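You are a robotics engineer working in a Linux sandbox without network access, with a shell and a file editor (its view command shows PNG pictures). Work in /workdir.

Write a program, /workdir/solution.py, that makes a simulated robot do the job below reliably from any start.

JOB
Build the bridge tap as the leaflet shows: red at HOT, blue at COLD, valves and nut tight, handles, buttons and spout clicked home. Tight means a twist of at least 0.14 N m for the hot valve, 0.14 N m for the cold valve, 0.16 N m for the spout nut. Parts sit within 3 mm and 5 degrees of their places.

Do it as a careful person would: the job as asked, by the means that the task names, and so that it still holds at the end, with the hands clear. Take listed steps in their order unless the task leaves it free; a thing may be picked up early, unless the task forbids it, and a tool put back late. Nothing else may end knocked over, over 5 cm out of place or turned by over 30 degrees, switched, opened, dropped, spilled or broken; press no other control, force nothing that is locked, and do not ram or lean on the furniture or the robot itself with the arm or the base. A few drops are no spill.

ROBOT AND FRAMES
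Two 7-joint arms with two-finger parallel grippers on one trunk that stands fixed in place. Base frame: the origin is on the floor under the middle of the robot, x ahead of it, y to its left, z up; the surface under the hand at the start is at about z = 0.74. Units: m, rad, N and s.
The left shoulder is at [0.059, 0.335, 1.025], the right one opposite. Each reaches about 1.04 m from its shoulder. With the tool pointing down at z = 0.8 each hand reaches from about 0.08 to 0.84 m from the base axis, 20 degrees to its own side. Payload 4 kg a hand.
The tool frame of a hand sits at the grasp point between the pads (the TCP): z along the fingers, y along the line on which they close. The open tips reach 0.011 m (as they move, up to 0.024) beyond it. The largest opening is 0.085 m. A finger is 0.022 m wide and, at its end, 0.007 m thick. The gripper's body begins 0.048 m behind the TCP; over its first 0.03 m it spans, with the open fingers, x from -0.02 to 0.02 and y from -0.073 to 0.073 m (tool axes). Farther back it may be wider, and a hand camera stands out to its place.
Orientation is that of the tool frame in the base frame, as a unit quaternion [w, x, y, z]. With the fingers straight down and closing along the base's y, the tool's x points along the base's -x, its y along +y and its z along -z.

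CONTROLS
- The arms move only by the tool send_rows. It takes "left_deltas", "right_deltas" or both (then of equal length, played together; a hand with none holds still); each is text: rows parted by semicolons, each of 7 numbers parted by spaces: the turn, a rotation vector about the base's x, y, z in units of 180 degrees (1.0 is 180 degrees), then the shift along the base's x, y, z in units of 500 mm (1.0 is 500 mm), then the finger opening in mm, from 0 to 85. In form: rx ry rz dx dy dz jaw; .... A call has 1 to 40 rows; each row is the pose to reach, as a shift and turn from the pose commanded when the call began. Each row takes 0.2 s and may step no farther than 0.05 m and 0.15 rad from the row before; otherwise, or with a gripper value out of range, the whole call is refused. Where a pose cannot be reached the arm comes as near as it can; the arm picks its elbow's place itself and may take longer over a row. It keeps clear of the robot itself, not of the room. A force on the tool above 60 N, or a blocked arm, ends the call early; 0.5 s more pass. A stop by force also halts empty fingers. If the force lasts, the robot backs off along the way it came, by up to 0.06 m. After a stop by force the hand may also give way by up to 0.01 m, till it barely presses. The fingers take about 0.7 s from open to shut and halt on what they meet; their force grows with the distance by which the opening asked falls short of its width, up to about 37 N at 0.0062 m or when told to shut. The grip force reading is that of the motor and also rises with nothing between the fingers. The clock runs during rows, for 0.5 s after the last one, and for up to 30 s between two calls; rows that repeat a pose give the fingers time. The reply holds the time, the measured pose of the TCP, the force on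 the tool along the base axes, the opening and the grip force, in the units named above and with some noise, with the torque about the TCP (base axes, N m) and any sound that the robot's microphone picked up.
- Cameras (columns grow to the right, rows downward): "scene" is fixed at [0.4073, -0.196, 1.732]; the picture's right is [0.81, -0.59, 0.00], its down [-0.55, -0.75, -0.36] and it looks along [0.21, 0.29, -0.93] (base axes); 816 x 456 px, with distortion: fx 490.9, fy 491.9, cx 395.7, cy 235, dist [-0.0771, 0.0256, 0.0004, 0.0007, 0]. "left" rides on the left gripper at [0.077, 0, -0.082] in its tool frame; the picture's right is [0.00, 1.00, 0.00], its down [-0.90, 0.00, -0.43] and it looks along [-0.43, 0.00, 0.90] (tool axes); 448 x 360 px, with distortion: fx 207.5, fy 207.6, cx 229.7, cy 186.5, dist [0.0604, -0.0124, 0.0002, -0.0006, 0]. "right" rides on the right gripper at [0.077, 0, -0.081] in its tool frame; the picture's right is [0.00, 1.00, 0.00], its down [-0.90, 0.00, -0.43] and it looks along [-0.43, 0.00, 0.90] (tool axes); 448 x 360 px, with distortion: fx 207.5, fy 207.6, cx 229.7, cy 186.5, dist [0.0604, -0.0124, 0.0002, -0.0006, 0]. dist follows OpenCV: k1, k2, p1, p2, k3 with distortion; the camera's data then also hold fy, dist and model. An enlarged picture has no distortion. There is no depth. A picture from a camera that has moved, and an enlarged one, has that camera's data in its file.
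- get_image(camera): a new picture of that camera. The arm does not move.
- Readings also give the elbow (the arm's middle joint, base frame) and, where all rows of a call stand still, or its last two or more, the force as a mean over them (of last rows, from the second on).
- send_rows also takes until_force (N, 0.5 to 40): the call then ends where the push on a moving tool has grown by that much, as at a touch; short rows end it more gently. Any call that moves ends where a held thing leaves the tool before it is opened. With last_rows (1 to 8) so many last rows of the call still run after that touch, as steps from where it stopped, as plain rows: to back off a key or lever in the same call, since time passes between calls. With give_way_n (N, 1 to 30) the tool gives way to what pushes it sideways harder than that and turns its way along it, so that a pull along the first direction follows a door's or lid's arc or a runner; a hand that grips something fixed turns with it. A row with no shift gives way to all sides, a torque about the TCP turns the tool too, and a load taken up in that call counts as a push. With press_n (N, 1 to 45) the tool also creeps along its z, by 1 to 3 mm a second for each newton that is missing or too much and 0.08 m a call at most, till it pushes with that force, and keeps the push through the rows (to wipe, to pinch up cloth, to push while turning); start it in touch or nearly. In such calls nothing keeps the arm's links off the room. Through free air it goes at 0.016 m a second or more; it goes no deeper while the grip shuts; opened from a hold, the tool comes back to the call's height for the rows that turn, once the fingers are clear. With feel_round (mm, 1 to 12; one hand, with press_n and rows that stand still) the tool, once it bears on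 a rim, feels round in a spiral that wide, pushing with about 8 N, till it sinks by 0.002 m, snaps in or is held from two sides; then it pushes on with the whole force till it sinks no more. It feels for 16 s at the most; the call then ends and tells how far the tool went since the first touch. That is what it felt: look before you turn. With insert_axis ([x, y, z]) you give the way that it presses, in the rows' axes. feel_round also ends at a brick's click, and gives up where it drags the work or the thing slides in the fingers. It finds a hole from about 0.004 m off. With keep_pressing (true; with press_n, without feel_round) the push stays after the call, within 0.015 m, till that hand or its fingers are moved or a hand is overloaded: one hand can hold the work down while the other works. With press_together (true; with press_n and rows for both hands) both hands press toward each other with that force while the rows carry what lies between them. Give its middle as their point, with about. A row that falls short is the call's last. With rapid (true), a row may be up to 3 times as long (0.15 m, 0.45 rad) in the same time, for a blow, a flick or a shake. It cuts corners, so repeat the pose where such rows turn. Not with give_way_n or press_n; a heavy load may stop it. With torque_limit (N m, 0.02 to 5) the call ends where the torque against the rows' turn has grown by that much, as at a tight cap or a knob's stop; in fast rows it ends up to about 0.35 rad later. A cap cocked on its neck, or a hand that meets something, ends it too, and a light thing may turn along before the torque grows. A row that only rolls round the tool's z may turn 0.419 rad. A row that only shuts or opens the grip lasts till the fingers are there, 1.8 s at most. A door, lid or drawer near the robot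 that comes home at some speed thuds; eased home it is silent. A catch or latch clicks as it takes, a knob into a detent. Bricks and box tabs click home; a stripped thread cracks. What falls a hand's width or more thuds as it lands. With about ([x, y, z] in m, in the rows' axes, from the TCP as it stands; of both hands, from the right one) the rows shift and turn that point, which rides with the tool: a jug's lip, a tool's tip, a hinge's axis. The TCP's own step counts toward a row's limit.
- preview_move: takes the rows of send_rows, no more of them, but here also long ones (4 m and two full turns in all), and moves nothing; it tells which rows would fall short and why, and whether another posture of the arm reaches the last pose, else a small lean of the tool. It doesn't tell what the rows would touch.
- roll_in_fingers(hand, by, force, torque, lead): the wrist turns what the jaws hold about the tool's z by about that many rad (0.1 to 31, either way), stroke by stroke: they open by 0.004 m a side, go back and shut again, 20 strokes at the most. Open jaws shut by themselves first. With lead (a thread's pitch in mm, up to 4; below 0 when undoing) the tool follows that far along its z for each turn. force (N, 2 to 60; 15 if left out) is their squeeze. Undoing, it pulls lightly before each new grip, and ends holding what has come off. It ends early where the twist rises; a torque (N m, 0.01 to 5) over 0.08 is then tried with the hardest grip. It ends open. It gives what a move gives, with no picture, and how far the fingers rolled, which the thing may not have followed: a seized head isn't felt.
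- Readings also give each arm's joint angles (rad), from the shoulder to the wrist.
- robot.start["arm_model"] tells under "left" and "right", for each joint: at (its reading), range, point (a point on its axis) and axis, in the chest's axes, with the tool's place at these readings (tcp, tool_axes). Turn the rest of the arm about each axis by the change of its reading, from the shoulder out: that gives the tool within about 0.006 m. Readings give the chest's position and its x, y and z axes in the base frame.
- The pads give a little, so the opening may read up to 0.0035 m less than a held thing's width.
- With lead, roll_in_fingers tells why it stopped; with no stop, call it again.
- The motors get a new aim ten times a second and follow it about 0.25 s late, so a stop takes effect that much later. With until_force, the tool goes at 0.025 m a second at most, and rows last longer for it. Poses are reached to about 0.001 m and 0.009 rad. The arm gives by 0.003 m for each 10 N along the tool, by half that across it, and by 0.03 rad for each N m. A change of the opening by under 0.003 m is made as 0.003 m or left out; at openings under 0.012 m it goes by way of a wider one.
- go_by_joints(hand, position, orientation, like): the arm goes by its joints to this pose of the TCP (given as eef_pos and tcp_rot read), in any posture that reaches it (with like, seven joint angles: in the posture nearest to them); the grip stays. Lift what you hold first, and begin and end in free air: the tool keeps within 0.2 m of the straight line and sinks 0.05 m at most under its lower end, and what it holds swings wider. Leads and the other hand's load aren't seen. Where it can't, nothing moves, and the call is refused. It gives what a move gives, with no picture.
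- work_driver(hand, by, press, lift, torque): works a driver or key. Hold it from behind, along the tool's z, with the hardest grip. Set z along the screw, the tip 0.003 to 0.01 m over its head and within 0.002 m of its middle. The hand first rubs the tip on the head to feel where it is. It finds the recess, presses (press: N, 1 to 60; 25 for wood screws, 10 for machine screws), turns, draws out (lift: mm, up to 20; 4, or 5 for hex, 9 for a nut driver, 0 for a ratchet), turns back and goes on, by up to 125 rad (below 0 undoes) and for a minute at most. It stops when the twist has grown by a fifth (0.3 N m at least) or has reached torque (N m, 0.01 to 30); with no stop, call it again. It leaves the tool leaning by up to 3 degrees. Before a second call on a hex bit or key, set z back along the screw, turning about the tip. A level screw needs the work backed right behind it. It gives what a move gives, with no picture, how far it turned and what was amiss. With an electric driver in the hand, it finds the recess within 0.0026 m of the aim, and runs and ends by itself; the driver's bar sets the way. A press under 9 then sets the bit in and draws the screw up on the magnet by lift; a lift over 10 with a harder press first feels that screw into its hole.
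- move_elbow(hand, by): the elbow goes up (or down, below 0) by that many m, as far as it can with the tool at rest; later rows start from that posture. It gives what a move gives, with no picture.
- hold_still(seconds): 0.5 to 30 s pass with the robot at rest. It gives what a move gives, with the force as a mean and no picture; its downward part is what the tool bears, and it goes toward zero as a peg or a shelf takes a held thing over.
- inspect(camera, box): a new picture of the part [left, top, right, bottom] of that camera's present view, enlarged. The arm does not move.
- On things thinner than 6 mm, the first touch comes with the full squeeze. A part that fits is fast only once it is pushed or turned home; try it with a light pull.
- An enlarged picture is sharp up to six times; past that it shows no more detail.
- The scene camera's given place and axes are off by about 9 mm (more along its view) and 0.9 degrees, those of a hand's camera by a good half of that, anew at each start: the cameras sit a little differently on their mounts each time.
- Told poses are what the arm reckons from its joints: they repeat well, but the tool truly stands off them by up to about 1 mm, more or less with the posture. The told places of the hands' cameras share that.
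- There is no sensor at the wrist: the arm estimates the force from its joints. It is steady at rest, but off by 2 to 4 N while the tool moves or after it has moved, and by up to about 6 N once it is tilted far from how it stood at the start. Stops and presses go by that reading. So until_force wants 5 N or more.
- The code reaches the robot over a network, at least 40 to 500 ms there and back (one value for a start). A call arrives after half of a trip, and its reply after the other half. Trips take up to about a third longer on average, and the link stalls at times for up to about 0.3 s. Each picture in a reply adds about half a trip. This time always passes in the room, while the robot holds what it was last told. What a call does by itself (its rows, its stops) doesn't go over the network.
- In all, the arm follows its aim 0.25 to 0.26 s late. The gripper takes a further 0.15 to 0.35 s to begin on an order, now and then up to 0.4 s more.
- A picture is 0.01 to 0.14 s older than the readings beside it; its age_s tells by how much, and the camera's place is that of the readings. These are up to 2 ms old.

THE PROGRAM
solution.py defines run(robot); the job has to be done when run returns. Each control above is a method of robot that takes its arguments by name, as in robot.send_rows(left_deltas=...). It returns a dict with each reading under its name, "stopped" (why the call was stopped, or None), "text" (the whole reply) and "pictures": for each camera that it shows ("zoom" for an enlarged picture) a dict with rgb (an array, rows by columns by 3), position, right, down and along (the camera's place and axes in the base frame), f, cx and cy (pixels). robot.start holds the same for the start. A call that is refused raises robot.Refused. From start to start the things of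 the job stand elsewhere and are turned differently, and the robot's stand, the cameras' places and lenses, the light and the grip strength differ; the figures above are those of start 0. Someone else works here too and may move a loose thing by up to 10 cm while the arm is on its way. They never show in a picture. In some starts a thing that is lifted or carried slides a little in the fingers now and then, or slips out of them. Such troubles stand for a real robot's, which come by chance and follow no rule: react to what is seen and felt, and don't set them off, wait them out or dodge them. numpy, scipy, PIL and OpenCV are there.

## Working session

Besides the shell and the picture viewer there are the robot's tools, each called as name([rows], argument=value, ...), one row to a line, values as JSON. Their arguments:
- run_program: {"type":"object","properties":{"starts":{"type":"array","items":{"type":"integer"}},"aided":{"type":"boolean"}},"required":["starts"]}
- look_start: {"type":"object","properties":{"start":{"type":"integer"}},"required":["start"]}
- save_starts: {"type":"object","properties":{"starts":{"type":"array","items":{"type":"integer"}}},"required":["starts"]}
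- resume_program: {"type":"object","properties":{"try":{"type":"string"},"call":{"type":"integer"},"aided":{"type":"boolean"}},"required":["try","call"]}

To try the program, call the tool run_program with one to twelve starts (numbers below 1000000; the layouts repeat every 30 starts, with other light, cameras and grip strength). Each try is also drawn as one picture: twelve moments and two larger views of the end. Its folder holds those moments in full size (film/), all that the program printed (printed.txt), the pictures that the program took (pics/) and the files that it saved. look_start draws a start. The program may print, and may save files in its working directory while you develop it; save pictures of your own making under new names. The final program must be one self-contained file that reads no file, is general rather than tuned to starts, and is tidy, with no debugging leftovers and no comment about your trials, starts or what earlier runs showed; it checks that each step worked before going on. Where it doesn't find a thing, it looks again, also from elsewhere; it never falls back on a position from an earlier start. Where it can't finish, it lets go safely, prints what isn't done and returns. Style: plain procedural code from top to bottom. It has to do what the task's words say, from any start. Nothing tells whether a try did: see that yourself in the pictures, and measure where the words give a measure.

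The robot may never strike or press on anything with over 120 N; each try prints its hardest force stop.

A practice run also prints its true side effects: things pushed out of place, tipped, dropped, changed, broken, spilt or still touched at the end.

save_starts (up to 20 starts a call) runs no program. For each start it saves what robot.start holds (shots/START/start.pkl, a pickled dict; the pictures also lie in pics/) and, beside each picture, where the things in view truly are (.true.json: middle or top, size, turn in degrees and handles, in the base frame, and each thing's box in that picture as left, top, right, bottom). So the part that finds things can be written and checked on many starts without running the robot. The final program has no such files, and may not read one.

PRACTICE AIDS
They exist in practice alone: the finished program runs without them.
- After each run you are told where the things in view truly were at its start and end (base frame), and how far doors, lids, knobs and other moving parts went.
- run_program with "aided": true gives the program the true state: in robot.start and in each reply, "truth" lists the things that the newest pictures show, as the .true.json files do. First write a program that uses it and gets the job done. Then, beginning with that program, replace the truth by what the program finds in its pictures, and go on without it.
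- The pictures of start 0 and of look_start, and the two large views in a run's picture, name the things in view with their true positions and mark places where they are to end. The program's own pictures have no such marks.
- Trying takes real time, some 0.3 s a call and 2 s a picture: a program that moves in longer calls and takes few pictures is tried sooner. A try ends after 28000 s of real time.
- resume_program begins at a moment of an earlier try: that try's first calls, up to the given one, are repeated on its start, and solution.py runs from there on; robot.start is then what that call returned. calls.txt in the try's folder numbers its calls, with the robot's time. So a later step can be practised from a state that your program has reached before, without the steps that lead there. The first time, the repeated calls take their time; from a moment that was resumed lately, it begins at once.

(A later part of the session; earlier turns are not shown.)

```bash
cd /workdir; cat dev/p4_plan.py dev/p5_survey.py
```

```text
# ---------------------------------------------------------------- the parts, and room for the hands

def in_metres(**sizes):
    return {name: np.multiply(size, MM) for name, size in sizes.items()}


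# width: between the pads. Above a part's own foot: floor, the lowest that the fingers may go; hem, the highest
# that they may go from below; sunk, the top of its holder. Its foot above the body's: stored; entry, where it
# first meets the tap; rest, where it comes to lie; seat, where it is home.
KINDS = {
    "valve": in_metres(width=(20, 29), floor=24, hem=34, sunk=20, stored=2, entry=62, rest=49, seat=42),
    "shroud": in_metres(width=(37, 43), floor=5, hem=18, sunk=0, stored=0, entry=102, rest=62, seat=62),
    "ring": in_metres(width=(38, 44), floor=1.8, hem=6.2, sunk=0, stored=0, entry=83, rest=66, seat=66),
    "nut": in_metres(width=(37, 43), floor=4, hem=13, sunk=0, stored=0, entry=83, rest=79.5, seat=74),
    "handle": in_metres(width=(20, 26), floor=17.5, hem=6, sunk=0, stored=0, entry=102, rest=89.5, seat=88),
    "button": in_metres(width=(18, 24), floor=7.8, hem=13.5, sunk=6, stored=16, entry=114, rest=109.5, seat=108),
    "spout": in_metres(width=(14, 21), floor=38, hem=80, sunk=30, stored=0, entry=90, rest=62, seat=60),
}
LEAFLET = [("valve", "red"), ("valve", "blue"), ("shroud", "blue"), ("shroud", "red"), ("ring", None), ("nut", None),
           ("handle", "blue"), ("handle", "red"), ("button", "blue"), ("button", "red"), ("spout", None)]
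COLOURED = ("valve", "handle", "button")
SYMMETRY = {"handle": np.pi / 2, "spout": 2 * np.pi}
# The gripper's body, its neck, its camera and the wrist, in the tool's axes.
HAND_BOXES = [np.array([[-0.02, -0.073, -0.078], [0.02, 0.073, -0.048]]),
              np.array([[-0.042, -0.045, -0.16], [0.042, 0.045, -0.078]]),
              np.array([[0.04, -0.03, -0.125], [0.105, 0.03, -0.066]]),
              np.array([[-0.055, -0.055, -0.36], [0.055, 0.055, -0.16]])]
LEANS = np.r_[0:0.3:0.06, 0.3:1.6:0.1]
HEADROOM = 0.035
AZIMUTHS = np.arange(24) * np.pi / 12


def on_tap(part, height):
    """The pose of a part at its site; the spout reaches out over the labels."""
    foot = STATE["sites"][part["side"]] + KINDS[part["kind"]][height] * UP
    return STATE["tap"] @ frame(foot, turn(np.pi * (part["kind"] == "spout") * UP))


def built_at(side):
    """The shape and pose of what stands at one of the tap's three sites so far, the topmost part first."""
    site, shape = STATE["tap"] @ frame(STATE["sites"][side]), SHAPES["column" if side else "boss"]
    for part in STATE["parts"]:
        if part["fitted"] and part["side"] == side:
            shape = moved(SHAPES[part["kind"]], np.linalg.inv(site) @ on_tap(part, "seat")) + shape
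    return shape, site


def built_tap():
    """The shape of the tap as it is so far, in its own axes, the middle site first."""
    sites = [built_at(side) for side in (None, "red", "blue")]
    return [solid for shape, site in sites for solid in moved(shape, np.linalg.inv(STATE["tap"]) @ site)]


def holder(kind, pose):
    """The wood round a part that stands in a holder."""
    sunk, stored = KINDS[kind]["sunk"], KINDS[kind]["stored"]
    inside = sunk and pose[2, 2] > 0.99 and abs(pose[2, 3] - STATE["tap"][2, 3] - stored) < 0.005
    return [([rod(24, (0, 0, -stored / MM), (0, 0, sunk / MM))], pose)] if inside else []


def obstacles(but=None):
    """Points on all that stands on the board; a lost part is taken to be where it was last."""
    clouds = [place(STATE["tap"], BODY_SKIN)] + STATE["fixtures"]
    for part in STATE["parts"]:
        pose = on_tap(part, "seat") if part["fitted"] else part["last"] if part["pose"] is None else part["pose"]
        if pose is not None and part is not but:
            clouds.append(place(pose, SKINS[part["kind"]]))
    return np.vstack(clouds)


def hand_boxes(opening):
    return np.array(finger_boxes(opening) + HAND_BOXES)


def lowest(pose, boxes):
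    return (place(pose, boxes.mean(1))[:, 2] - (boxes[:, 1] - boxes[:, 0]) / 2 @ np.abs(pose[2, :3])).min()


def gap(pose, boxes, points):
    """The smallest distance between the points and boxes that ride with the tool."""
    q = local(pose, points)
    q = q[np.all((q > boxes.min((0, 1)) - 0.02) & (q < boxes.max((0, 1)) + 0.02), axis=1), None]
    return np.linalg.norm(np.maximum(np.maximum(boxes[:, 0] - q, q - boxes[:, 1]), 0), axis=-1).min(initial=0.02)


def travel(hand, pose, opening=None, step=0.04, load=None):
    """Go up, across above whatever stands on the way, and down to a pose."""
    start, points = STATE[hand]["aim"], obstacles(load)
    boxes = np.vstack([hand_boxes(width) for width in {float(reading(hand, "grip_width")), opening or 0.0}])
    if load:
        cloud = place(load["held"], SKINS[load["kind"]])
        boxes = np.vstack([boxes, [[cloud.min(0), cloud.max(0)]]])
    for height in min(start[2, 3], pose[2, 3]) + np.arange(0, 0.25, 0.012):
        ends = [within_reach(hand, shifted(p, (height - p[2, 3]) * UP)) if p[2, 3] < height else p for p in (start, pose)]
        if all(gap(p, boxes, points) > 0.013 and lowest(p, boxes) > STATE["tap"][2, 3] + HEADROOM
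               for p in ends[:1] + route(hand, ends[0], ends[1:], 0.02)):
            break
    return go(hand, *ends, pose, opening=opening, step=step)


def come_over(point, distance, **how):
    """Bring the nearer hand's camera to see a point from a distance, or from farther where the hand needs room."""
    hand, points = nearest_hand(point), obstacles()
    use(hand)
    for extra in np.arange(0, 0.15, 0.02):
        pose = viewpoint(hand, point, distance + extra, **how)
        if gap(pose, hand_boxes(0.085), points) > 0.015:
            break
    travel(hand, pose, opening=0.085)
    return hand


def open_width(kind):
    return KINDS[kind]["width"][1] + 0.012


def grip_frame(kind, azimuth, lean=0.0, slide=0.0, roll=0.0):
    """The tool's pose for holding a part, in the part's axes.

    The fingers' lowest edge is at the part's floor, but for a slide along their tips. A roll of half a turn puts
    the camera on the other side.
    """
    axes = pointing(azimuth, lean)
    ahead = np.interp(lean, [0, 0.6, np.pi / 2], [-0.011, -0.002, 0.005])
    edge = turn(azimuth * UP) @ [ahead, 0, KINDS[kind]["floor"]]
    position = edge + (0.011 - slide) * axes[:, 0] - fingertip(KINDS[kind]["width"].mean()) * axes[:, 2]
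    return frame(position, axes @ turn(roll * UP))


def standoff(kind, grip):
    """How far the tool has to back away from a grip for the fingers to be well clear of the part."""
    q = local(grip, SKINS[kind])
    return 0.042 - q[(np.abs(q[:, 0]) < 0.02) & (np.abs(q[:, 1]) < 0.04), 2].min()


def strain(hand, pose):
    """How awkward a pose is for an arm, with room to lift from it; infinite where it is out of reach."""
    turned_by, span = abs(twist(hand, pose)), stretch(hand, shifted(pose, 0.03 * UP))
    if not 0.33 < span < FULL_STRETCH or turned_by > 2.7 or wrist_bend(hand, pose) > 1.9:
        return np.inf
    return 0.1 * turned_by + (2 - 2 * abs(pose[2, 2])) * turned_by ** 2 * 0.2 + 2 * max(span - 0.68, 0) + max(turned_by - 2.1, 0)


def crowding(kind, pose, points, ground):
    """How close the open hand comes to anything at a pose; infinite where it would touch."""
    boxes = hand_boxes(open_width(kind))
    bottom = lowest(pose, boxes)
    if bottom < ground + MM or lowest(pose, boxes[2:3]) < ground + 0.008 or lowest(pose, boxes[5:]) < ground + 0.008:
        return np.inf
    points = points[points[:, 2] > bottom]
    room = min(gap(pose, boxes[:6], points), gap(pose, boxes[6:], points) / 4)
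    return np.inf if room < 1.5 * MM else 200 * max(0.005 - room, 0)


def best_delivery(hand, part, grip, points):
    """The least cost, and the turn of the part about its axis, with which the hand can set it in."""
    kind, rest = part["kind"], on_tap(part, "rest")
    spins = np.arange(0, 6, SYMMETRY[kind]) if kind in SYMMETRY else AZIMUTHS
    drop = (KINDS[kind]["entry"] - KINDS[kind]["rest"] - 0.018) * UP
    best = np.inf, 0.0
    for cost, spin in sorted((strain(hand, shifted(pose @ grip, drop)), spin) for spin, pose in zip(spins, spun(rest, spins))):
        if cost < best[0]:
            best = min(best, (cost + crowding(kind, spun(rest, [spin])[0] @ grip, points, STATE["tap"][2, 3]), spin))
    return best


def grasp_options(part, flip, liking):
    """The cost, hand and grip of each way to take a part, from its top or, flipped, from its foot; cheapest first."""
    options = []
    for azimuth, lean, slide, roll in itertools.product(AZIMUTHS, LEANS, (0, 0.004, 0.008), (0, np.pi)):
        grip = flip @ grip_frame(part["kind"], azimuth, lean, slide, roll)
        grasp = part["pose"] @ grip
        untried = all(np.abs(grasp - missed).max() > 0.3 for missed in part["missed"])
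        if untried and abs(grasp[2, 1]) < 0.4 and (lean > 0.3 or slide == roll == 0):
            slant = liking * max(lean, np.arccos(np.clip(-grasp[2, 2], -1, 1)))
            cost = slant + 5 * abs(grasp[2, 1]) + 100 * slide + 0.2 * roll
            options += [(cost + strain(hand, grasp), hand, grip) for hand in HANDS]
    return sorted(options, key=first)


def plan_grasp(part, deliver=True):
    """The hand and the grip that best take a part, or None: to bring it to its place, or else to lay it better."""
    kind, pose, others = part["kind"], part["pose"], obstacles(part)
    own = place(pose, SKINS[kind])
    points, ground = np.vstack([others, own]), min(own[:, 2].min(), STATE["tap"][2, 3])
    if deliver or not upturned(pose):
        options = grasp_options(part, np.eye(4), 3)
    else:
        options = grasp_options(part, frame((KINDS[kind]["floor"] + KINDS[kind]["hem"]) * UP, turn([np.pi, 0, 0])), -3)
    best = np.inf, None
    for cost, hand, grip in options:
        if cost < best[0]:
            cost += crowding(kind, pose @ grip, points, ground)
        if cost < best[0]:
            best = min(best, (cost + (deliver and best_delivery(hand, part, grip, others)[0]), (hand, grip)), key=first)
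    return best[1]


def upturned(pose):
    return pose[2, 2] < -0.4


def free_spots(points):
    """The roomiest spots of the board, among those half way between the places where things stood."""
    spots = [(a + b) / 2 for a, b in itertools.combinations(STATE["homes"], 2)]
    return sorted(spots, key=lambda spot: -np.linalg.norm(points[:, :2] - spot[:2], axis=1).min())[:12]


def plan_release(hand, part):
    """The tool's pose for laying the held part on a free spot: as it lay, or as near upright as can be if upturned."""
    kind, points, ground = part["kind"], obstacles(part), STATE["tap"][2, 3]
    boxes, cloud = hand_boxes(open_width(kind)), place(part["held"], SKINS[kind])
    wanted = 0 if upturned(part["pose"]) else np.arccos(np.clip(part["pose"][2, 2], -1, 1))
    options = []
    for azimuth, lean in itertools.product(AZIMUTHS, np.arange(-0.9, 1.5, 0.05)):
        pose = frame(axes=pointing(azimuth, lean))
        bottom = place(pose, cloud)[:, 2].min()
        clear = min(bottom, lowest(pose, boxes), lowest(pose, boxes[2:3]) - 0.007, lowest(pose, boxes[5:]) - 0.007)
        tilt = np.arccos(np.clip((pose @ part["held"])[2, 2], -1, 1))
        pose = shifted(pose, (ground + 0.002 - clear) * UP - place(pose, cloud.mean(0)) * [1, 1, 0])
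        options.append((6 * abs(tilt - wanted) + 100 * (bottom - clear), pose))
    best, spots = (np.inf, None), free_spots(points)
    for (cost, pose), (rank, spot) in itertools.product(sorted(options, key=first), enumerate(spots)):
        pose = shifted(pose, spot * [1, 1, 0])
        if cost < best[0]:
            cost += 0.03 * rank + strain(hand, pose)
        if cost < best[0] and gap(pose, np.array([[cloud.min(0), cloud.max(0)]]), points) > 0.005:
            best = min(best, (cost + crowding(kind, pose, points, ground), pose), key=first)
    return best[1]


# ---------------------------------------------------------------- finding things

# Where the hands look, in turn, until all is found: the middles of patches of the table within their reach.
PATCHES = [(0.69, 0.18), (0.69, -0.18), (0.56, -0.3), (0.56, 0.3), (0.55, 0), (0.78, 0), (0.72, 0.36), (0.72, -0.36)]


def overlook(point):
    """Bring the nearer hand high over a point; gives the hand and four views of the patch round it."""
    distance = np.linalg.norm((point - STATE[nearest_hand(point)]["shoulder"])[:2])
    hand = come_over(point, 0.33, lean=np.interp(distance, [0.45, 0.8], [0.25, 0.65]), above=0.1)
    return hand, [look(hand, point + [x, y, 0], 0.125) for x in (-0.085, 0.085) for y in (-0.1, 0.1)]


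def hints(views, shape, rests, count):
    """The likeliest poses of a shape in several views, with their scores."""
    found = [best_of(view, shape, [pose], 0.004) for view in views for _, pose in scan(view, shape, rests)[:count]]
    return sorted(found, key=first, reverse=True)


def find_tap(level, heights):
    """Find the body by its middle, its turn by its columns, and its sides by its labels."""
    shape = built_tap()
    for x, y in [(0.66, 0)] + PATCHES:
        hand, views = overlook(np.array([x, y, level + 0.05]))
        for _, pose in hints(views, built_at(None)[0], [frame((0, 0, level))], 2)[:4]:
            view = look(hand, place(pose, BOSS_TOP), 0.13)
            poses = [p for height in heights for p in spun(shifted(pose, height * UP), np.arange(0, np.pi, 0.035))]
            quality, pose = measure([view], shape, poses, 0.02, effort=fit)
            if quality > GOOD_FIT and read_labels(view, frame(pose[:3, 3], turn(bearing(pose[:3, 0]) * UP))):
                return True
    return False


def colour_of(view, kind, pose):
    if kind in COLOURED:
        return "red" if redness(view, place(pose, circle(0.008, middle_of(SHAPES[kind])[2], 24))) > 0.05 else "blue"
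    return None


def suits(part, kind, colour):
    return part["kind"] == kind and (kind not in COLOURED or part["side"] == colour)


def stored_pose(kind):
    return frame((0, 0, STATE["tap"][2, 3] + KINDS[kind]["stored"]))


def identify(view, point):
    """The quality, kind and pose of the upright part that best explains what a view shows at a point."""
    results = []
    for kind, rest in ((kind, stored_pose(kind)) for kind in KINDS):
        shape = SHAPES[kind][:2]
        middle = place(rest, middle_of(shape))
        pose = shifted(rest, on_plane(view, project(view, point), middle[2]) - middle)
        quality, pose = measure([view], shape, [pose], 0.016, holder(kind, pose), fit)
        results.append((quality, kind, pose))
    return max(results, key=first)


def find_turn(kind, pose, others=()):
    """Go and look at a cross or a spout whose axis is known; gives the quality and its whole pose."""
    reach = np.linalg.norm(SKINS[kind][:, :2], axis=1).max()
    centre = place(pose, SKINS[kind].mean(0) * UP)
    hand = come_over(centre, 0.13 + 1.6 * reach, lean=0.2 + 5 * reach)
    view = look(hand, centre, 1.1 * reach + 0.012)
    return measure([view], SHAPES[kind], spun(pose, np.arange(0, SYMMETRY[kind], 0.04)), 0.01, others)


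def survey(point):
    """Note every part still unaccounted for that stands upright in a patch."""
    hand, views = overlook(point)
    wanted = [part for part in STATE["parts"] if part["pose"] is None]
    found = [(score, place(pose, middle_of(SHAPES[kind]))) for kind in {part["kind"] for part in wanted}
             for score, pose in hints(views, SHAPES[kind][:2], [stored_pose(kind)], 3)]
    examined = [place(part["pose"], middle_of(SHAPES[part["kind"]])) for part in STATE["parts"] if part["pose"] is not None]
    sightings = []
    for score, middle in sorted(found, key=first, reverse=True):
        beside_tap = np.any(np.abs(local(STATE["tap"], middle)[:2]) > (0.06, 0.125))
        if score > 0.36 and beside_tap and all(np.linalg.norm((middle - other)[:2]) > 0.024 for other in examined):
            examined.append(middle)
            view = look(hand, middle, 0.04)
            quality, kind, pose = identify(view, middle)
            sightings.append((quality, kind, colour_of(view, kind, pose), pose))
    for quality, kind, colour, pose in sorted(sightings, key=first, reverse=True):
        takers = [part for part in wanted if part["pose"] is None and suits(part, kind, colour)]
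        taken = any(part["pose"] is not None and np.linalg.norm(part["pose"][:2, 3] - pose[:2, 3]) < 0.02 for part in STATE["parts"])
        if quality > GOOD_FIT and takers and not taken:
            takers[0]["pose"] = pose
            STATE["homes"].append(pose[:3, 3])
            STATE["fixtures"] += [place(at, skin(wood)) for wood, at in holder(kind, pose)]
    for part in wanted:
        if part["pose"] is not None and part["kind"] in SYMMETRY:
            quality, pose = find_turn(part["kind"], part["pose"], holder(part["kind"], part["pose"]))
            part["pose"] = pose if quality > 0.4 else None


def find_parts():
    for x, y in PATCHES:
        if any(part["pose"] is None for part in STATE["parts"]):
            survey(np.array([x, y, STATE["tap"][2, 3] + 0.02]))


# ---------------------------------------------------------------- finding what has been moved or has fallen

def scene_view():
    """The fixed camera's picture, without distortion, with both arms at rest."""
    for hand in HANDS:
        park(hand)
        unwind(hand)
    rows, columns = STATE["robot"].start["pictures"]["scene"]["rgb"].shape[:2]
    picture = act("inspect", camera="scene", box=[0, 0, columns, rows])["pictures"]["zoom"]
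    return make_view(picture, camera_pose(picture), np.zeros(6), None)


def changes(before, view):
    """The points on the table where two of the fixed camera's views differ."""
    change = np.linalg.norm(cv2.GaussianBlur(view["image"] - before["image"], (0, 0), 1), axis=-1)
    mask = cv2.morphologyEx(np.uint8(change > 0.5 + 3 * np.median(change)), cv2.MORPH_CLOSE, np.ones((3, 3)))
    _, _, statistics, pixels = cv2.connectedComponentsWithStats(mask)
    points = [on_plane(view, pixel, STATE["tap"][2, 3] + 0.015) for pixel in pixels[1:][statistics[1:, cv2.CC_STAT_AREA] > 12]]
    return [point for point in points if 0.3 < point[0] < 0.95 and abs(point[1]) < 0.55]


def ways_to_lie(kind):
    """Turns of a part that sample all the ways in which it may come to lie."""
    if kind == "spout":
        return [turn(a * UP) @ turn([side, 0, 0]) for side in (-1.57, -1.2, 0, 1.2, 1.57) for a in np.arange(0, 6.28, 0.1)]
    spins = np.arange(0, SYMMETRY[kind], 0.27) if kind in SYMMETRY else [0]
    return [turn(a * UP) @ turn([0, tilt, 0]) @ turn(spin * UP) for tilt in np.linspace(0, np.pi, 13) for spin in spins
            for a in np.linspace(0, 2 * np.pi, int(1 + 26 * np.sin(tilt)), endpoint=False)]


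def centre_of(kind, pose):
    return place(pose, CENTRES[kind])


def likely_poses(views, kind, point, reach):
    """The poses, in any way of lying and at any height that there is near a point, that best explain some views."""
    shape, points, ground = SHAPES[kind], obstacles(), STATE["tap"][2, 3]
    near = points[np.linalg.norm((points - point)[:, :2], axis=1) < reach + 0.01, 2] - ground
    step = min(SIZES[kind] / 22, 2.5 * MM)
    coarse = [shrunk(view, min(local(view["camera"], point)[2] / view["f"] / step, 1)) for view in views]
    shifts = np.moveaxis(np.mgrid[-reach:reach:step, -reach:reach:step, -0.015:0.016:1.5 * step], 0, -1)
    shifts = shifts.reshape(len(shifts), -1, 3)
    found = []
    for level in ground + np.arange(0.002, min(near.max(initial=0), 0.11) + 0.015, 0.03):
        centre = np.append(point[:2], level + CENTRES[kind][2])
        pixels = np.array([project(view, centre + shifts) - project(view, centre) for view in coarse])
        for axes in ways_to_lie(kind):
            foot = np.append((point - axes @ CENTRES[kind])[:2], level - (SKINS[kind] @ axes[2]).min())
            found.append(search_together(coarse, shape, frame(foot, axes), shifts, pixels))
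    found.sort(key=first, reverse=True)
    upright = [pose for _, pose in found if pose[2, 2] > 0.95]
    return upright[:6] + [pose for _, pose in found if pose[2, 2] <= 0.95][:40]


def accounted_for(kind, pose):
    """Whether the body or another part is known to be where this one seems to be."""
    shapes = [built_at(side) for side in STATE["sites"]]
    shapes += [(SHAPES[part["kind"]], part["pose"]) for part in STATE["parts"] if part["pose"] is not None]
    marks = [place(pose, middle_of(SHAPES[kind])), pose[:3, 3]]
    if any(np.linalg.norm((place(at, middle_of(shape)) - mark) * [1, 1, 0.7]) < 0.004 for shape, at in shapes for mark in marks):
        return True
    probes = local(pose, place(STATE["tap"], BODY_SKIN))[:, None] + 0.0015 * np.vstack([np.eye(3), -np.eye(3)])
    return sum(within(solid, probes).all(1).sum() for solid in SHAPES[kind]) > 3


def may_be(part, view, pose):
    """Whether a thing at a pose can be this part."""
    kind = part["kind"]
    shows_top = unit(view["camera"][:3, 3] - pose[:3, 3]) @ pose[:3, 2] > 0.7
    return not accounted_for(kind, pose) and (not shows_top or suits(part, kind, colour_of(view, kind, pose)))


def two_views(point, distance, radius):
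    """Views of a point from aslant and from above."""
    return [look(come_over(point, distance, lean=lean, aside=aside * np.sign(point[1])), point, radius)
            for lean, aside in ((0.8, 0.4), (0.1, 0))]


def best_pose(views, part, poses):
    """The quality and pose that come of fitting a part to some views from several poses."""
    kind, tap = part["kind"], [(built_tap(), STATE["tap"])]
    for scale, keep, effort in ((0.5, 8, fit), (1, 2, fit), (1, 1, fit_hard)):
        copies = [shrunk(view, scale) for view in views]
        found = [effort(copies, SHAPES[kind], pose, LOOSE, tap + holder(kind, pose))[:2] for pose in poses]
        found = sorted((f for f in found if may_be(part, views[-1], f[1])), key=first, reverse=True)[:keep]
        poses = [pose for _, pose in found]
    return found[0] if found else (0, None)


def locate(part, point):
    """Look for a part that lies near a point in any way; gives its pose or None."""
    kind, size, poses = part["kind"], SIZES[part["kind"]], []
    for reach in (0.03 + 0.4 * size, 0.01 + 0.4 * size):
        views = two_views(point, 0.19 + size, size + reach + 0.005)
        quality, pose = best_pose(views, part, poses + likely_poses(views, kind, point, reach))
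        if not 0.38 < quality < SURE_FIT:
            break
        point, poses = centre_of(kind, pose), [pose]
    return pose if quality > GOOD_FIT else None


def places_to_look(part):
    """Where a missing part may be: where it was last, where the table has changed, and all over the table."""
    last = STATE["tap"][:3, 3] if part["last"] is None else centre_of(part["kind"], part["last"])
    yield last
    view, seen = scene_view(), []
    for before in STATE["scenes"][-1], STATE["scenes"][0]:
        for point in sorted(changes(before, view), key=lambda point: np.linalg.norm((point - last)[:2]))[:8]:
            if all(np.linalg.norm(point - other) > 0.015 for other in seen):
                seen.append(point)
                yield point
    for x, y in [last[:2]] + PATCHES:
        survey(np.array([x, y, STATE["tap"][2, 3] + 0.02]))
        if part["pose"] is not None:
            yield centre_of(part["kind"], part["pose"])


def find_again(part):
    for point in places_to_look(part):
        if part["pose"] is None:
            part["pose"] = locate(part, point)
        if part["pose"] is not None:
            return True
    return False
```

```bash
cd /workdir; cat dev/p6_steps.py dev/p7_fast.py dev/p8_run.py
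```

```text
# ---------------------------------------------------------------- taking and setting in

def holding(hand, kind):
    low, high = KINDS[kind]["width"]
    return low < reading(hand, "grip_width") < high


def small_turns(kind, reach):
    return np.arange(-reach, reach + 0.01, 0.04) if kind in SYMMETRY else [0]


def middle_seen(kind):
    """The point of a part to look at from the fingers."""
    return np.array([0, 0, KINDS[kind]["floor"] + 0.004])


def close_look(hand, part):
    """Measure a loose part from near by; tells whether it is there."""
    kind, pose = part["kind"], part["pose"]
    view = look(hand, place(pose, middle_seen(kind)), max(0.045, 0.9 * SIZES[kind]))
    quality, pose = measure([view], SHAPES[kind], spun(pose, small_turns(kind, 0.16)), 0.015, holder(kind, pose))
    if quality > GOOD_FIT:
        part["pose"] = pose
    return quality > GOOD_FIT


def lose(part, pose):
    """Note that a part has to be looked for, starting at a pose."""
    part.update(pose=None, last=pose)


def fallen(part, pose):
    """Where a part that falls from a pose comes down."""
    points, foot = obstacles(part), pose[:3, 3]
    under = points[(np.linalg.norm((points - foot)[:, :2], axis=1) < 0.012) & (points[:, 2] < foot[2]), 2]
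    return shifted(pose, (under.max(initial=STATE["tap"][2, 3]) - foot[2]) * UP)


def close_on(hand, part, grip):
    """From its standoff, bring the open hand round a part and shut it; tells whether it holds the part."""
    pose, away = part["pose"] @ grip, standoff(part["kind"], grip)
    if go_exactly(hand, backed(pose, away - 0.012), pose):
        nudge(hand, opening=0)
    part["held"] = np.linalg.inv(tool_pose(hand)) @ part["pose"]
    part["held"][1, 3] = 0
    if holding(hand, part["kind"]) and STATE[hand]["opening"] == 0:
        return True
    part["missed"].append(pose)
    let_go(hand, part)
    return False


def approach(hand, part, grip):
    use(hand)
    travel(hand, within_reach(hand, backed(part["pose"] @ grip, standoff(part["kind"], grip))), open_width(part["kind"]))


def sight_site(hand, part, carried):
    """Measure where the part's site stands, as this hand sees it past the part; tells whether it shows."""
    shape, pose = built_at(part["side"])
    view = look(hand, place(pose, middle_of(shape)), 0.04)
    others = [(SHAPES[part["kind"]], carried)]
    quality, found, _ = fit([view], shape, best_of(view, shape, [pose], 0.012, others=others)[1], LEVEL, others)
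    if quality > 0.4:
        STATE["tap"] = shifted(STATE["tap"], found[:3, 3] - pose[:3, 3])
    return quality > 0.4


def sight_held(hand, part):
    """Measure how the part sits in the fingers; tells whether it is still there."""
    kind, shape = part["kind"], SHAPES[part["kind"]]
    if not holding(hand, kind):
        return False
    view = look(hand, place(tool_pose(hand) @ part["held"], middle_seen(kind)), max(0.036, 0.7 * SIZES[kind]))
    tool = view["fingers"][0]
    expected, best = tool @ part["held"], (0, None)
    # A part may have slid between the pads, and turned about the line on which they close.
    for tips, reach, spread in (([0], 0.005, 0.002), (np.arange(-0.5, 0.51, 0.1), 0.015, 0.005)):
        poses = [turned(pose, tip * tool[:3, 1], place(pose, middle_seen(kind)))
                 for tip in tips for pose in spun(expected, small_turns(kind, 0.12))]
        for pose in best_of(view, shape, poses, reach, level=False)[1], expected:
            if best[0] < SURE_FIT:
                best = max(best, fit_hard([view], shape, pose, [spread] * 3 + [0.1] * 3, prior=expected), key=first)
    if best[0] > GOOD_FIT:
        part["held"] = np.linalg.inv(tool) @ best[1]
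    return best[0] > GOOD_FIT


def hover_pose(part, spin, height):
    return spun(shifted(on_tap(part, "entry"), height * UP), [spin])[0] @ np.linalg.inv(part["held"])


def foot_height(hand, part):
    return (tool_pose(hand) @ part["held"])[2, 3] - STATE["tap"][2, 3]


def set_in(hand, part):
    """Carry the held part to its site and lower it until it rests there."""
    sizes = KINDS[part["kind"]]
    spin = best_delivery(hand, part, np.linalg.inv(part["held"]), obstacles(part))[1]
    near = hover_pose(part, spin, 0.025)
    aside = turn(heading(near) * UP) @ [-0.045, 0, 0] + on_tap(part, "rest")[:3, :3] @ SKINS[part["kind"]].mean(0) * [1, 1, 0]
    travel(hand, within_reach(hand, shifted(near, aside)), step=0.035, load=part)
    if not sight_held(hand, part) or not sight_site(hand, part, tool_pose(hand) @ part["held"]):
        return False
    go(hand, hover_pose(part, spin, 0.012), hover_pose(part, spin, 0.008), step=0.025)
    if not sight_held(hand, part) or not go_exactly(hand, hover_pose(part, spin, 0.003), within=0.7 * MM):
        return False
    low_enough = min(sizes["rest"] + 0.003, (sizes["rest"] + sizes["entry"]) / 2)
    rows = int(6 + (sizes["entry"] - sizes["rest"]) / 0.003)
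    press(hand, 8, rows)
    if foot_height(hand, part) > low_enough:
        nudge(hand, rows=5, press_n=10, insert_axis=[0, 0, -1], feel_round=3)
        press(hand, 8, rows)
    return foot_height(hand, part) < low_enough


def let_go(hand, part):
    """Open the fingers and draw them back along the tool's axis."""
    unload(hand)
    nudge(hand, opening=open_width(part["kind"]))
    go(hand, backed(STATE[hand]["aim"], standoff(part["kind"], np.linalg.inv(part["held"]))), step=0.025)


def put_down(hand, part, pose):
    """Lower the held part, with the tool going to a pose or as near to it as it bears, and let go of it."""
    height = KINDS[part["kind"]]["sunk"] + 0.012
    travel(hand, within_reach(hand, shifted(pose, height * UP)), step=0.03, load=part)
    if holding(hand, part["kind"]):
        nudge(hand, pose[:3, 3] - STATE[hand]["aim"][:3, 3], rows=int(height / 0.004), until_force=8)
    lose(part, fallen(part, tool_pose(hand) @ part["held"]))
    let_go(hand, part)


def sight_placed(part, height):
    """Look at a part on the tap; tells whether it stands upright at its site at that height, and notes its pose."""
    kind, expected, views = part["kind"], on_tap(part, height), []
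    centre, site = centre_of(kind, expected), [built_at(part["side"])]
    for aside, lean in ((0, 0.05 + 3 * SIZES[kind]), (0.5, 0.6)):
        hand = come_over(centre, 0.14 + SIZES[kind], aside=aside * np.sign(centre[1]), lean=lean)
        views.append(look(hand, centre, 0.8 * SIZES[kind] + 0.022))
        if kind == "spout" and len(views) == 1:
            continue
        quality, pose = measure(views, SHAPES[kind], spun(expected, small_turns(kind, 0.4)), 0.008, site)
        if quality > GOOD_FIT and abs(pose[2, 3] - expected[2, 3]) < 0.003 and pose[2, 2] > np.cos(0.07):
            part["pose"] = pose
            STATE["tap"] = shifted(STATE["tap"], (pose[:3, 3] - expected[:3, 3]) * [1, 1, 0])
            return True
    lose(part, expected)
    return False


def take(part, hand, grip):
    """Pick a part up; where that fails, it is left to be looked for again."""
    approach(hand, part, grip)
    if close_look(hand, part) and close_on(hand, part, grip):
        return True
    lose(part, part["pose"])
    return False


def lift(hand, part):
    unload(hand)
    go(hand, shifted(STATE[hand]["aim"], (KINDS[part["kind"]]["sunk"] + 0.01) * UP), step=0.015)


def lay_better(part):
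    """Move a part that can't be brought from where and how it lies to a free spot, turning it over if need be."""
    plan = plan_grasp(part, deliver=False)
    if plan is None:
        lose(part, part["pose"])
    elif take(part, *plan):
        hand, grip = plan
        lift(hand, part)
        pose = plan_release(hand, part)
        put_down(hand, part, part["pose"] @ grip if pose is None else pose)


def bring(part):
    """Take a part and set it in at its site. Where that fails, it is left to be looked for again."""
    plan = plan_grasp(part)
    if plan is None:
        return lay_better(part)
    if not take(part, *plan):
        return
    hand = plan[0]
    for _ in range(3):
        lift(hand, part)
        if holding(hand, part["kind"]) and set_in(hand, part):
            let_go(hand, part)
            part["pose"] = on_tap(part, "rest")
            return sight_placed(part, "rest")
        if not holding(hand, part["kind"]):
            return lose(part, fallen(part, tool_pose(hand) @ part["held"]))
    put_down(hand, part, part["pose"] @ np.linalg.inv(part["held"]))
    find_tap(STATE["tap"][2, 3], [0])


# ---------------------------------------------------------------- making fast

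STROKE = 4 * np.pi / 3
PITCH = 1.5 * MM
TIGHT = 0.3
PUSHES = (15, 25, 35, 45)
SQUARE = np.radians(2)


def screw_home(part):
    """Turn a part that rests on its thread clockwise, stroke by stroke; tells whether it came tight."""
    kind, pose = part["kind"], part["pose"]
    hand, opening = nearest_hand(pose[:3, 3]), KINDS[kind]["width"][1] + 0.009
    start = frame(pose[:3, 3]) @ grip_frame(kind, outward(hand, pose[:3, 3]) + STROKE / 2)
    use(hand)
    travel(hand, backed(start, standoff(kind, grip_frame(kind, 0))), opening)
    thread, lead = KINDS[kind]["rest"] - KINDS[kind]["seat"], PITCH * STROKE / (2 * np.pi)
    for sunk in np.arange(0, thread + 2 * lead, lead):
        if not go_exactly(hand, shifted(start, -min(sunk, thread) * UP)):
            return False
        # The first stroke presses lightly, so that the thread takes.
        sink = lead + 0.002 * (sunk == 0)
        steps = np.arange(12) / 11
        if send(hand, [(-STROKE * t * UP, -sink * t * UP, 0) for t in steps], torque_limit=1.3 * TIGHT)["stopped"]:
            break
        send(hand, [(STROKE * t * UP, (sink - lead) * t * UP, opening) for t in steps])
    for _ in range(3):
        reply = act("roll_in_fingers", hand=hand, by=7, force=20, torque=TIGHT, lead=PITCH / MM)
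        STATE[hand].update(aim=tool_pose(hand), opening=float(reading(hand, "grip_width")))
        if reply["stopped"]:
            break
    go(hand, shifted(STATE[hand]["aim"], 0.04 * UP), step=0.02)
    return "twist" in str(reply["stopped"])


def skew(part):
    """The turn that a cross or a spout on the tap still needs."""
    if part["kind"] not in SYMMETRY:
        return 0.0
    return wrap(bearing(on_tap(part, "seat")[:3, 0]) - bearing(part["pose"][:3, 0]), SYMMETRY[part["kind"]])


def push(hand):
    """Push down harder and harder, until something clicks."""
    for force in PUSHES:
        if not STATE["clicked"]:
            press(hand, force)
    for _ in range(2):
        if not STATE["clicked"] and 35 < reading(hand, "force")[2] < 50:
            nudge(hand, -0.003 * UP, rows=4)


def set_square(part):
    """Turn a cross or a spout on the tap in line with the body; the spout is pushed home by its collar too."""
    plan = plan_grasp(part)
    if plan is None:
        return
    hand, grip = plan
    approach(hand, part, grip)
    if close_on(hand, part, grip):
        foot, angle = part["pose"][:3, 3], bearing(part["pose"][:3, 0])
        go(hand, *(frame(foot, turn((angle + t * skew(part)) * UP)) @ grip for t in (0.5, 1)))
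        if part["kind"] == "spout":
            push(hand)
        let_go(hand, part)


def push_home(part):
    """Push on a part's top with shut fingertips."""
    top = place(part["pose"], middle_of(SHAPES[part["kind"]]))
    hand = nearest_hand(top)
    use(hand)
    pose = frame(top + (fingertip(0) + 0.003) * UP, pointing(outward(hand, top)))
    travel(hand, backed(pose, 0.02), 0)
    if go_exactly(hand, pose):
        push(hand)
    unload(hand)
    go(hand, backed(pose, 0.03), step=0.02)


def make_fast(part):
    """Do the next thing that a part resting at its site needs; tells whether it is then home."""
    kind = part["kind"]
    if kind in ("shroud", "ring"):
        return True
    if kind in ("valve", "nut"):
        part["fast"] = screw_home(part)
    elif not STATE["clicked"] and (kind == "spout" or abs(skew(part)) > SQUARE):
        set_square(part)
    elif not STATE["clicked"]:
        push_home(part)
    part["fast"] |= STATE["clicked"]
    return sight_placed(part, "seat") and part["fast"]


# ---------------------------------------------------------------- the job

def at_site(part):
    """Whether a part stands upright on its own site, at least as low as it sinks by itself."""
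    shift = part["pose"][:3, 3] - on_tap(part, "rest")[:3, 3]
    return np.linalg.norm(shift[:2]) < 0.004 and -0.01 < shift[2] < 0.003 and part["pose"][2, 2] > np.cos(0.07)


def fit_part(part):
    """Bring one part to its place and make it fast; tells whether that worked."""
    STATE["clicked"] = False
    STATE["scenes"].append(scene_view())
    for _ in range(12):
        if part["pose"] is None and not find_again(part):
            return False
        if at_site(part):
            if make_fast(part):
                return True
        elif part["fast"]:
            return False
        else:
            bring(part)
    return False


def begin(robot):
    parts = [{"kind": kind, "side": side, "pose": None, "last": None, "missed": [], "fast": False, "fitted": False}
             for kind, side in LEAFLET]
    STATE.clear()
    STATE.update(robot=robot, readings=dict(robot.start), busy=None, clicked=False, parts=parts, fixtures=[], homes=[],
                 scenes=[], tap=frame((0, 0, TABLE)), sites={"red": (0, SPAN, 0), "blue": (0, -SPAN, 0), None: (0, 0, 0)})
    for hand in HANDS:
        STATE[hand] = describe_hand(robot.start, hand)


def build():
    for hand in HANDS:
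        unwind(hand)
    STATE["scenes"].append(scene_view())
    if not any(find_tap(TABLE + 0.01, np.arange(-0.02, 0.021, 0.01)) and calibrate() for _ in range(3)):
        print("The tap's body was not found.")
        return
    find_parts()
    for part in STATE["parts"]:
        part["fitted"] = fit_part(part)
        if not part["fitted"]:
            return


def run(robot):
    begin(robot)
    build()
    for hand in HANDS:
        park(hand)
    for part in STATE["parts"]:
        if not part["fitted"]:
            print("Not done:", {"red": "hot ", "blue": "cold ", None: ""}[part["side"]] + part["kind"])
```

```bash
cd /workdir; cat dev/hooks.py dev/drops.py dev/dv.py dev/build.sh dev/ed.py dev/t10.py; ls dev runs
```

```text
# ================================================================ DEV ONLY
import pickle, sys, time, traceback
np.set_printoptions(suppress=True, linewidth=200, precision=4)
LOG = []
TRUTH = {}
_act, _look, _fit, _measure, _identify, _press, _fit_part, _run, _locate, _changes, _plan, _lose, _screw = act, look, fit, measure, identify, press, fit_part, run, locate, changes, plan_grasp, lose, screw_home
def callers(skip=2):
    return [f.name for f in traceback.extract_stack()[:-skip] if f.filename == __file__ or "solution" in f.filename]
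def now():
    return "#%d %.0fs" % (STATE.get("calls", 0), STATE["readings"].get("clock", 0))
def act(control, **arguments):
    reply = _act(control, **arguments)
    STATE["calls"] = STATE.get("calls", 0) + 1
    seen = {}
    truth = reply.get("truth", None) if control == "inspect" else None
    for t in truth or []:
        seen.setdefault(t["name"], []).append(t)
    TRUTH.update(seen)
    extra = {k: v for k, v in reply.items() if k in ("stopped", "heard", "fingers rolled") and v is not None}
    if extra and control not in ("inspect", "get_image"):
        print("   !", now(), [c for c in callers() if c not in ("send", "nudge", "go")][-2:], str(extra).replace("; the commanded pose is now the measured one", "")[:170])
    LOG.append(dict(n=STATE["calls"], control=control, arguments=arguments, truth=truth, tag=callers(),
                    reply={k: v for k, v in reply.items() if k not in ("pictures", "truth", "text")},
                    aims={h: STATE[h]["aim"].copy() for h in HANDS}))
    return reply
def look(hand, point, radius):
    view = _look(hand, point, radius)
    LOG[-1].update(hand=hand, point=np.array(point), mount=np.array(STATE[hand]["mount"]), fingers=view["fingers"], told=view["told"],
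                   tap=STATE["tap"].copy(), fits=[], parts=[dict(p) for p in STATE["parts"]])
    view["n"], view["entry"] = STATE["calls"], LOG[-1]
    return view
def kind_of(shape):
    return next((k for k, s in SHAPES.items() if s[0] is shape[0]), "site")
def say(pose):
    return "%s tilt %.0f>%.0f yaw %.1f" % ((pose[:3, 3] * 1e3).round(1), np.degrees(np.arccos(np.clip(pose[2, 2], -1, 1))), np.degrees(bearing(pose[:3, 2])) * (abs(pose[2, 2]) < 0.9998), np.degrees(bearing(pose[:3, 0])))
def note(tag, view, kind, quality, pose):
    view["entry"]["fits"].append((tag, kind, quality, pose))
    print("  %-12s %s %-6s q %.2f" % (tag, now(), kind, quality), say(pose), nearest_true(kind, pose))
NAMES = {"shroud": "valve shroud", "ring": "bearing ring", "nut": "spout nut", "spout": "swivel spout", "site": "tap body", "boss": "tap body"}
def nearest_true(kind, pose):
    ts = [t for n, l in TRUTH.items() for t in l if n == NAMES.get(kind) or (kind not in NAMES and n.endswith(kind))]
    if not ts: return ""
    t = min(ts, key=lambda t: np.linalg.norm(np.array(t["centre"][:2]) - pose[:2, 3]))
    return "| %s %s y%s t%s" % (t["centre"], t["foot_top_z"][0], t["yaw"], t["tilt"])
def fit(views, shape, pose, spread, others=(), prior=None):
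    r = _fit(views, shape, pose, spread, others, prior)
    if sys._getframe(1).f_code.co_name == "sight_site": note("sight_site", views[0], kind_of(shape), r[0], r[1])
    return r
_fit_hard, _best_pose, _sight_held, _release = fit_hard, best_pose, sight_held, plan_release
def sight_held(hand, part):
    global fit_hard
    tries, before = [], part["held"].copy()
    def spy(views, *a, **k):
        tries.append((*_fit_hard(views, *a, **k), views[0])); return tries[-1][:2]
    fit_hard = spy
    try: r = _sight_held(hand, part)
    finally: fit_hard = _fit_hard
    if tries:
        q, pose, view = max(tries, key=first); note("sight_held%d" % len(tries), view, part["kind"], q, pose)
        d = place(part["held"], middle_seen(part["kind"])) - place(before, middle_seen(part["kind"])); a = rotation_vector(part["held"][:3, :3] @ before[:3, :3].T)
        if np.abs(d).max() > 0.0015 or np.abs(a[:2]).max() > 0.035: print("   SLID", (d * 1e3).round(1), np.degrees(a).round(1))
    return r
def measure(views, shape, poses, reach, others=(), effort=_fit_hard):
    r = _measure(views, shape, poses, reach, others, effort)
    c = callers()[-1]
    if c != "identify":
        note(c, views[-1], kind_of(shape), *r)
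    return r
def best_pose(views, part, poses):
    r = _best_pose(views, part, poses)
    if r[1] is not None:
        views[0]["entry"]["fits"].append(("best_pose", part["kind"], *r)); note("best_pose", views[1], part["kind"], *r)
    return r
def plan_release(hand, part):
    t = time.process_time(); r = _release(hand, part)
    print("  release", r is not None and (say(r @ part["held"]), "tool tilt %.2f" % np.arccos(-r[2, 2])), "cpu %.1f" % (time.process_time() - t))
    return r
def identify(view, point):
    r = _identify(view, point)
    note("identify", view, r[1], r[0], r[2])
    return r
def locate(part, point):
    t = time.process_time()
    r = _locate(part, point)
    print("  LOCATE", now(), part["kind"], point.round(3), "found" if r is not None else "none", "cpu %.0f" % (time.process_time() - t))
    return r
def changes(before, view):
    r = _changes(before, view); print("  CHANGES", now(), [p[:2].round(3).tolist() for p in r]); return r
def plan_grasp(part, deliver=True):
    t = time.process_time(); r = _plan(part, deliver)
    print("  plan", deliver, r and (r[0], "lean %.2f cam %.2f tilt %.2f twist %.2f" % (np.arccos(np.clip(-r[1][2, 2], -1, 1)), r[1][2, 0], np.arccos(np.clip(-(part["pose"] @ r[1])[2, 2], -1, 1)), twist(r[0], part["pose"] @ r[1]))), "cpu %.1f" % (time.process_time() - t))
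    return r
def lose(part, pose):
    print("  LOST", now(), part["kind"], centre_of(part["kind"], pose).round(3), callers()[-1:], [float(reading(h, "grip_width")) for h in HANDS]); _lose(part, pose)
def screw_home(part):
    t = STATE["readings"]["clock"]; n = len(LOG); r = _screw(part)
    print("  screwed", r, now(), "took %.0f" % (STATE["readings"]["clock"] - t), "strokes", sum("torque_limit" in e["arguments"] for e in LOG[n:])); return r
def brief(hand, tag=""):
    r = STATE["readings"]
    print(tag, now(), hand, r[hand + "_eef_pos"], "F", r[hand + "_force"], "w", r[hand + "_grip_width"])
def true(*names):
    print("      truth", [(t["name"], t["centre"], t["foot_top_z"], t["yaw"], t["tilt"]) for n in names for t in TRUTH.get(n, [])])
def press(hand, force, rows=5):
    _press(hand, force, rows)
    held = [p for p in STATE["parts"] if "held" in p and not p["fitted"]]
    brief(hand, "  press %d foot %s" % (force, ["%.1f" % (foot_height(hand, p) / MM) for p in held[-1:] if STATE[hand]["opening"] == 0 and holding(hand, p["kind"])]))
def dump():
    pickle.dump(dict(log=LOG, state={k: v for k, v in STATE.items() if k not in ("robot", "readings", "scenes")}), open("log.pkl", "wb"))
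def checkpoint(name):
    pickle.dump({k: v[:1] if k == "scenes" else v for k, v in STATE.items() if k != "robot"}, open("state_%s.pkl" % name, "wb"))
def restore(robot, path):
    STATE.clear(); STATE.update(pickle.load(open(path, "rb"))); STATE["robot"] = robot; STATE["readings"].update(robot.start)
def fit_part(part):
    k = [p is part for p in STATE["parts"]].index(True)
    print("PART", k, part["kind"], part["side"], now()); checkpoint(k)
    return _fit_part(part)
def run(robot):
    try:
        _run(robot)
    finally:
        dump()
        print("\n" * 0 + "END", now(), "".join("+" if p["fitted"] else "-" for p in STATE["parts"]))


# ================================================================ DEV ONLY: forced drops
_go = go
RNG = np.random.default_rng()
def go(hand, *waypoints, opening=None, step=0.04):
    c = callers()[-2:]
    part = next((p for p in STATE["parts"] if not p["fitted"]), None)
    if c == ["set_in", "travel"] and not part.get("dropped"):
        part["dropped"] = True
        arm = STATE[hand]
        poses = route(hand, arm["aim"], waypoints, step)[:40]
        k = int(RNG.integers(min(3, len(poses) - 1), len(poses) + 1))
        aim = arm["aim"]
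        rows = [(rotation_vector(p[:3, :3] @ aim[:3, :3].T), p[:3, 3] - aim[:3, 3], 0 if i < k - 3 else open_width(part["kind"])) for i, p in enumerate(poses[:k])]
        send(hand, rows)
        nudge(hand, rows=2)
        print("  DROP", now(), part["kind"], "row", k, "of", len(poses), "foot", (tool_pose(hand) @ part["held"])[:3, 3].round(3))
        _go(hand, shifted(arm["aim"], 0.03 * UP))
        nudge(hand, opening=0)
        return False
    return _go(hand, *waypoints, opening=opening, step=step)
"""offline helpers"""
import json,pickle,sys,glob,time
from PIL import Image
for _f in sorted(glob.glob('/workdir/dev/p[0-9]_*.py')): exec(open(_f).read())
np.set_printoptions(suppress=True,linewidth=190,precision=4)
def loadpic(path):
    d=json.load(open(path+'.json')); d['rgb']=np.array(Image.open(path+'.png').convert('RGB')); return d
def loadrun(name):
    d=pickle.load(open(f'/workdir/runs/{name}/log.pkl','rb'))
    pics=sorted(glob.glob(f'/workdir/runs/{name}/pics/*_zoom.json'))
    ins=[e for e in d['log'] if e['control']=='inspect']
    pics=pics[len(pics)-len(ins):]
    for e,p in zip(ins,pics): e['path']=p[:-5]
    d['by']={e['n']:e for e in d['log']}; d['looks']=ins
    return d
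def viewof(e,mount=None):
    v=make_view(loadpic(e['path']),e['told'],e['mount'] if mount is None else mount,e.get('fingers')); v['n']=e['n']; return v
def draw(view,items,scale=2,others=(),text=None):
    im=cv2.resize(np.clip(view['rgb'],0,255).astype(np.uint8),None,fx=scale,fy=scale,interpolation=cv2.INTER_CUBIC)
    for shape,pose in items:
        p,t=outline(view,shape,pose,others,pixels=5)
        for u,v in project(view,place(pose,p)):
            if abs(u)<5000 and abs(v)<5000: cv2.circle(im,(int(round((u+.5)*scale-.5)),int(round((v+.5)*scale-.5))),1 if scale>1 else 0,(0,255,0),-1)
    if text is not None: cv2.putText(im,str(text),(3,14),0,0.5,(255,255,0),1)
    return im
def sheet(ims,cols,path='/workdir/pics/a.png'):
    h=max(i.shape[0] for i in ims); w=max(i.shape[1] for i in ims); rows=(len(ims)+cols-1)//cols
    m=np.zeros((rows*h,cols*w,3),np.uint8)
    for k,i in enumerate(ims): m[(k//cols)*h:(k//cols)*h+i.shape[0],(k%cols)*w:(k%cols)*w+i.shape[1]]=i
    Image.fromarray(m).save(path)
#!/bin/bash
# usage: build.sh [extra dev files...]
cd /workdir && cat dev/p[0-9]_*.py "$@" > solution.py && python3 -m py_compile solution.py && wc -l solution.py
def sub(path,a,b,cnt=1):
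    path='/workdir/dev/'+path
    s=open(path).read(); assert a in s,(path,a); open(path,'w').write(s.replace(a,b,cnt))
def between(path,a,b,new):
    path='/workdir/dev/'+path
    s=open(path).read(); i=s.index(a); j=len(s) if b is None else s.index(b,i); open(path,'w').write(s[:i]+new+s[j:])
exec(open('/workdir/dev/dv.py').read())
def say(pose):
    return "none" if pose is None else "%s tilt %.1f>%.0f yaw %.1f" % ((pose[:3, 3] * 1e3).round(1), np.degrees(np.arccos(np.clip(pose[2, 2], -1, 1))), np.degrees(bearing(pose[:3, 2])) * (abs(pose[2, 2]) < 0.99998), np.degrees(bearing(pose[:3, 0])))
for name,pairs,k in (('017_start5',((69,67),(77,75),(81,79)),0),('017_start8',((389,387),(395,393),(403,401)),10),('017_start10',((381,379),(389,387),(393,391)),10)):
    d=loadrun(name); STATE.update(d['state'])
    for ns in pairs:
        es=[d['by'][n] for n in ns]; vs=[viewof(e) for e in es]
        STATE['tap']=es[0]['tap']; STATE['parts']=[dict(p,last=None) for p in es[0]['parts']]; part=STATE['parts'][k]
        t=time.time(); point=es[1]['point']
        poses=likely_poses(vs,part['kind'],point,0.03+0.4*SIZES[part['kind']]); t1=time.time()
        q,pose=best_pose(vs,part,poses)
        print(name,ns,point,'%.2f'%q,say(pose),'%.1f+%.1fs'%(t1-t,time.time()-t1))
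dev:
build.sh
cal1.py
cal2.py
dims.py
drops.py
dv.py
e1.py
ed.py
geo.py
hooks.py
lib0.py
mont.py
old
p0_head.py
p1_vision.py
p2_motion.py
p3_tap.py
p4_plan.py
p5_survey.py
p6_steps.py
p7_fast.py
p8_run.py
refine.py
refine2.py
refine3.py
t1.py
t10.py
t2.py
t3.py
t4.py
t5.py
t6.py
t7.py
t8.py
t9.py
x1.py
x2.py
x3.py
x4.py
x5.py

runs:
002_start1
004_start2
005_start5
006_start5
007_start5
008_start5
009_start5
010_start5
011_start5
012_start12
012_start2
012_start21
013_start3
013_start4
014_start6
014_start7
015_start6
016_start6
017_start10
017_start5
017_start8
017_start9
018_start11
018_start13
018_start14
018_start15
```

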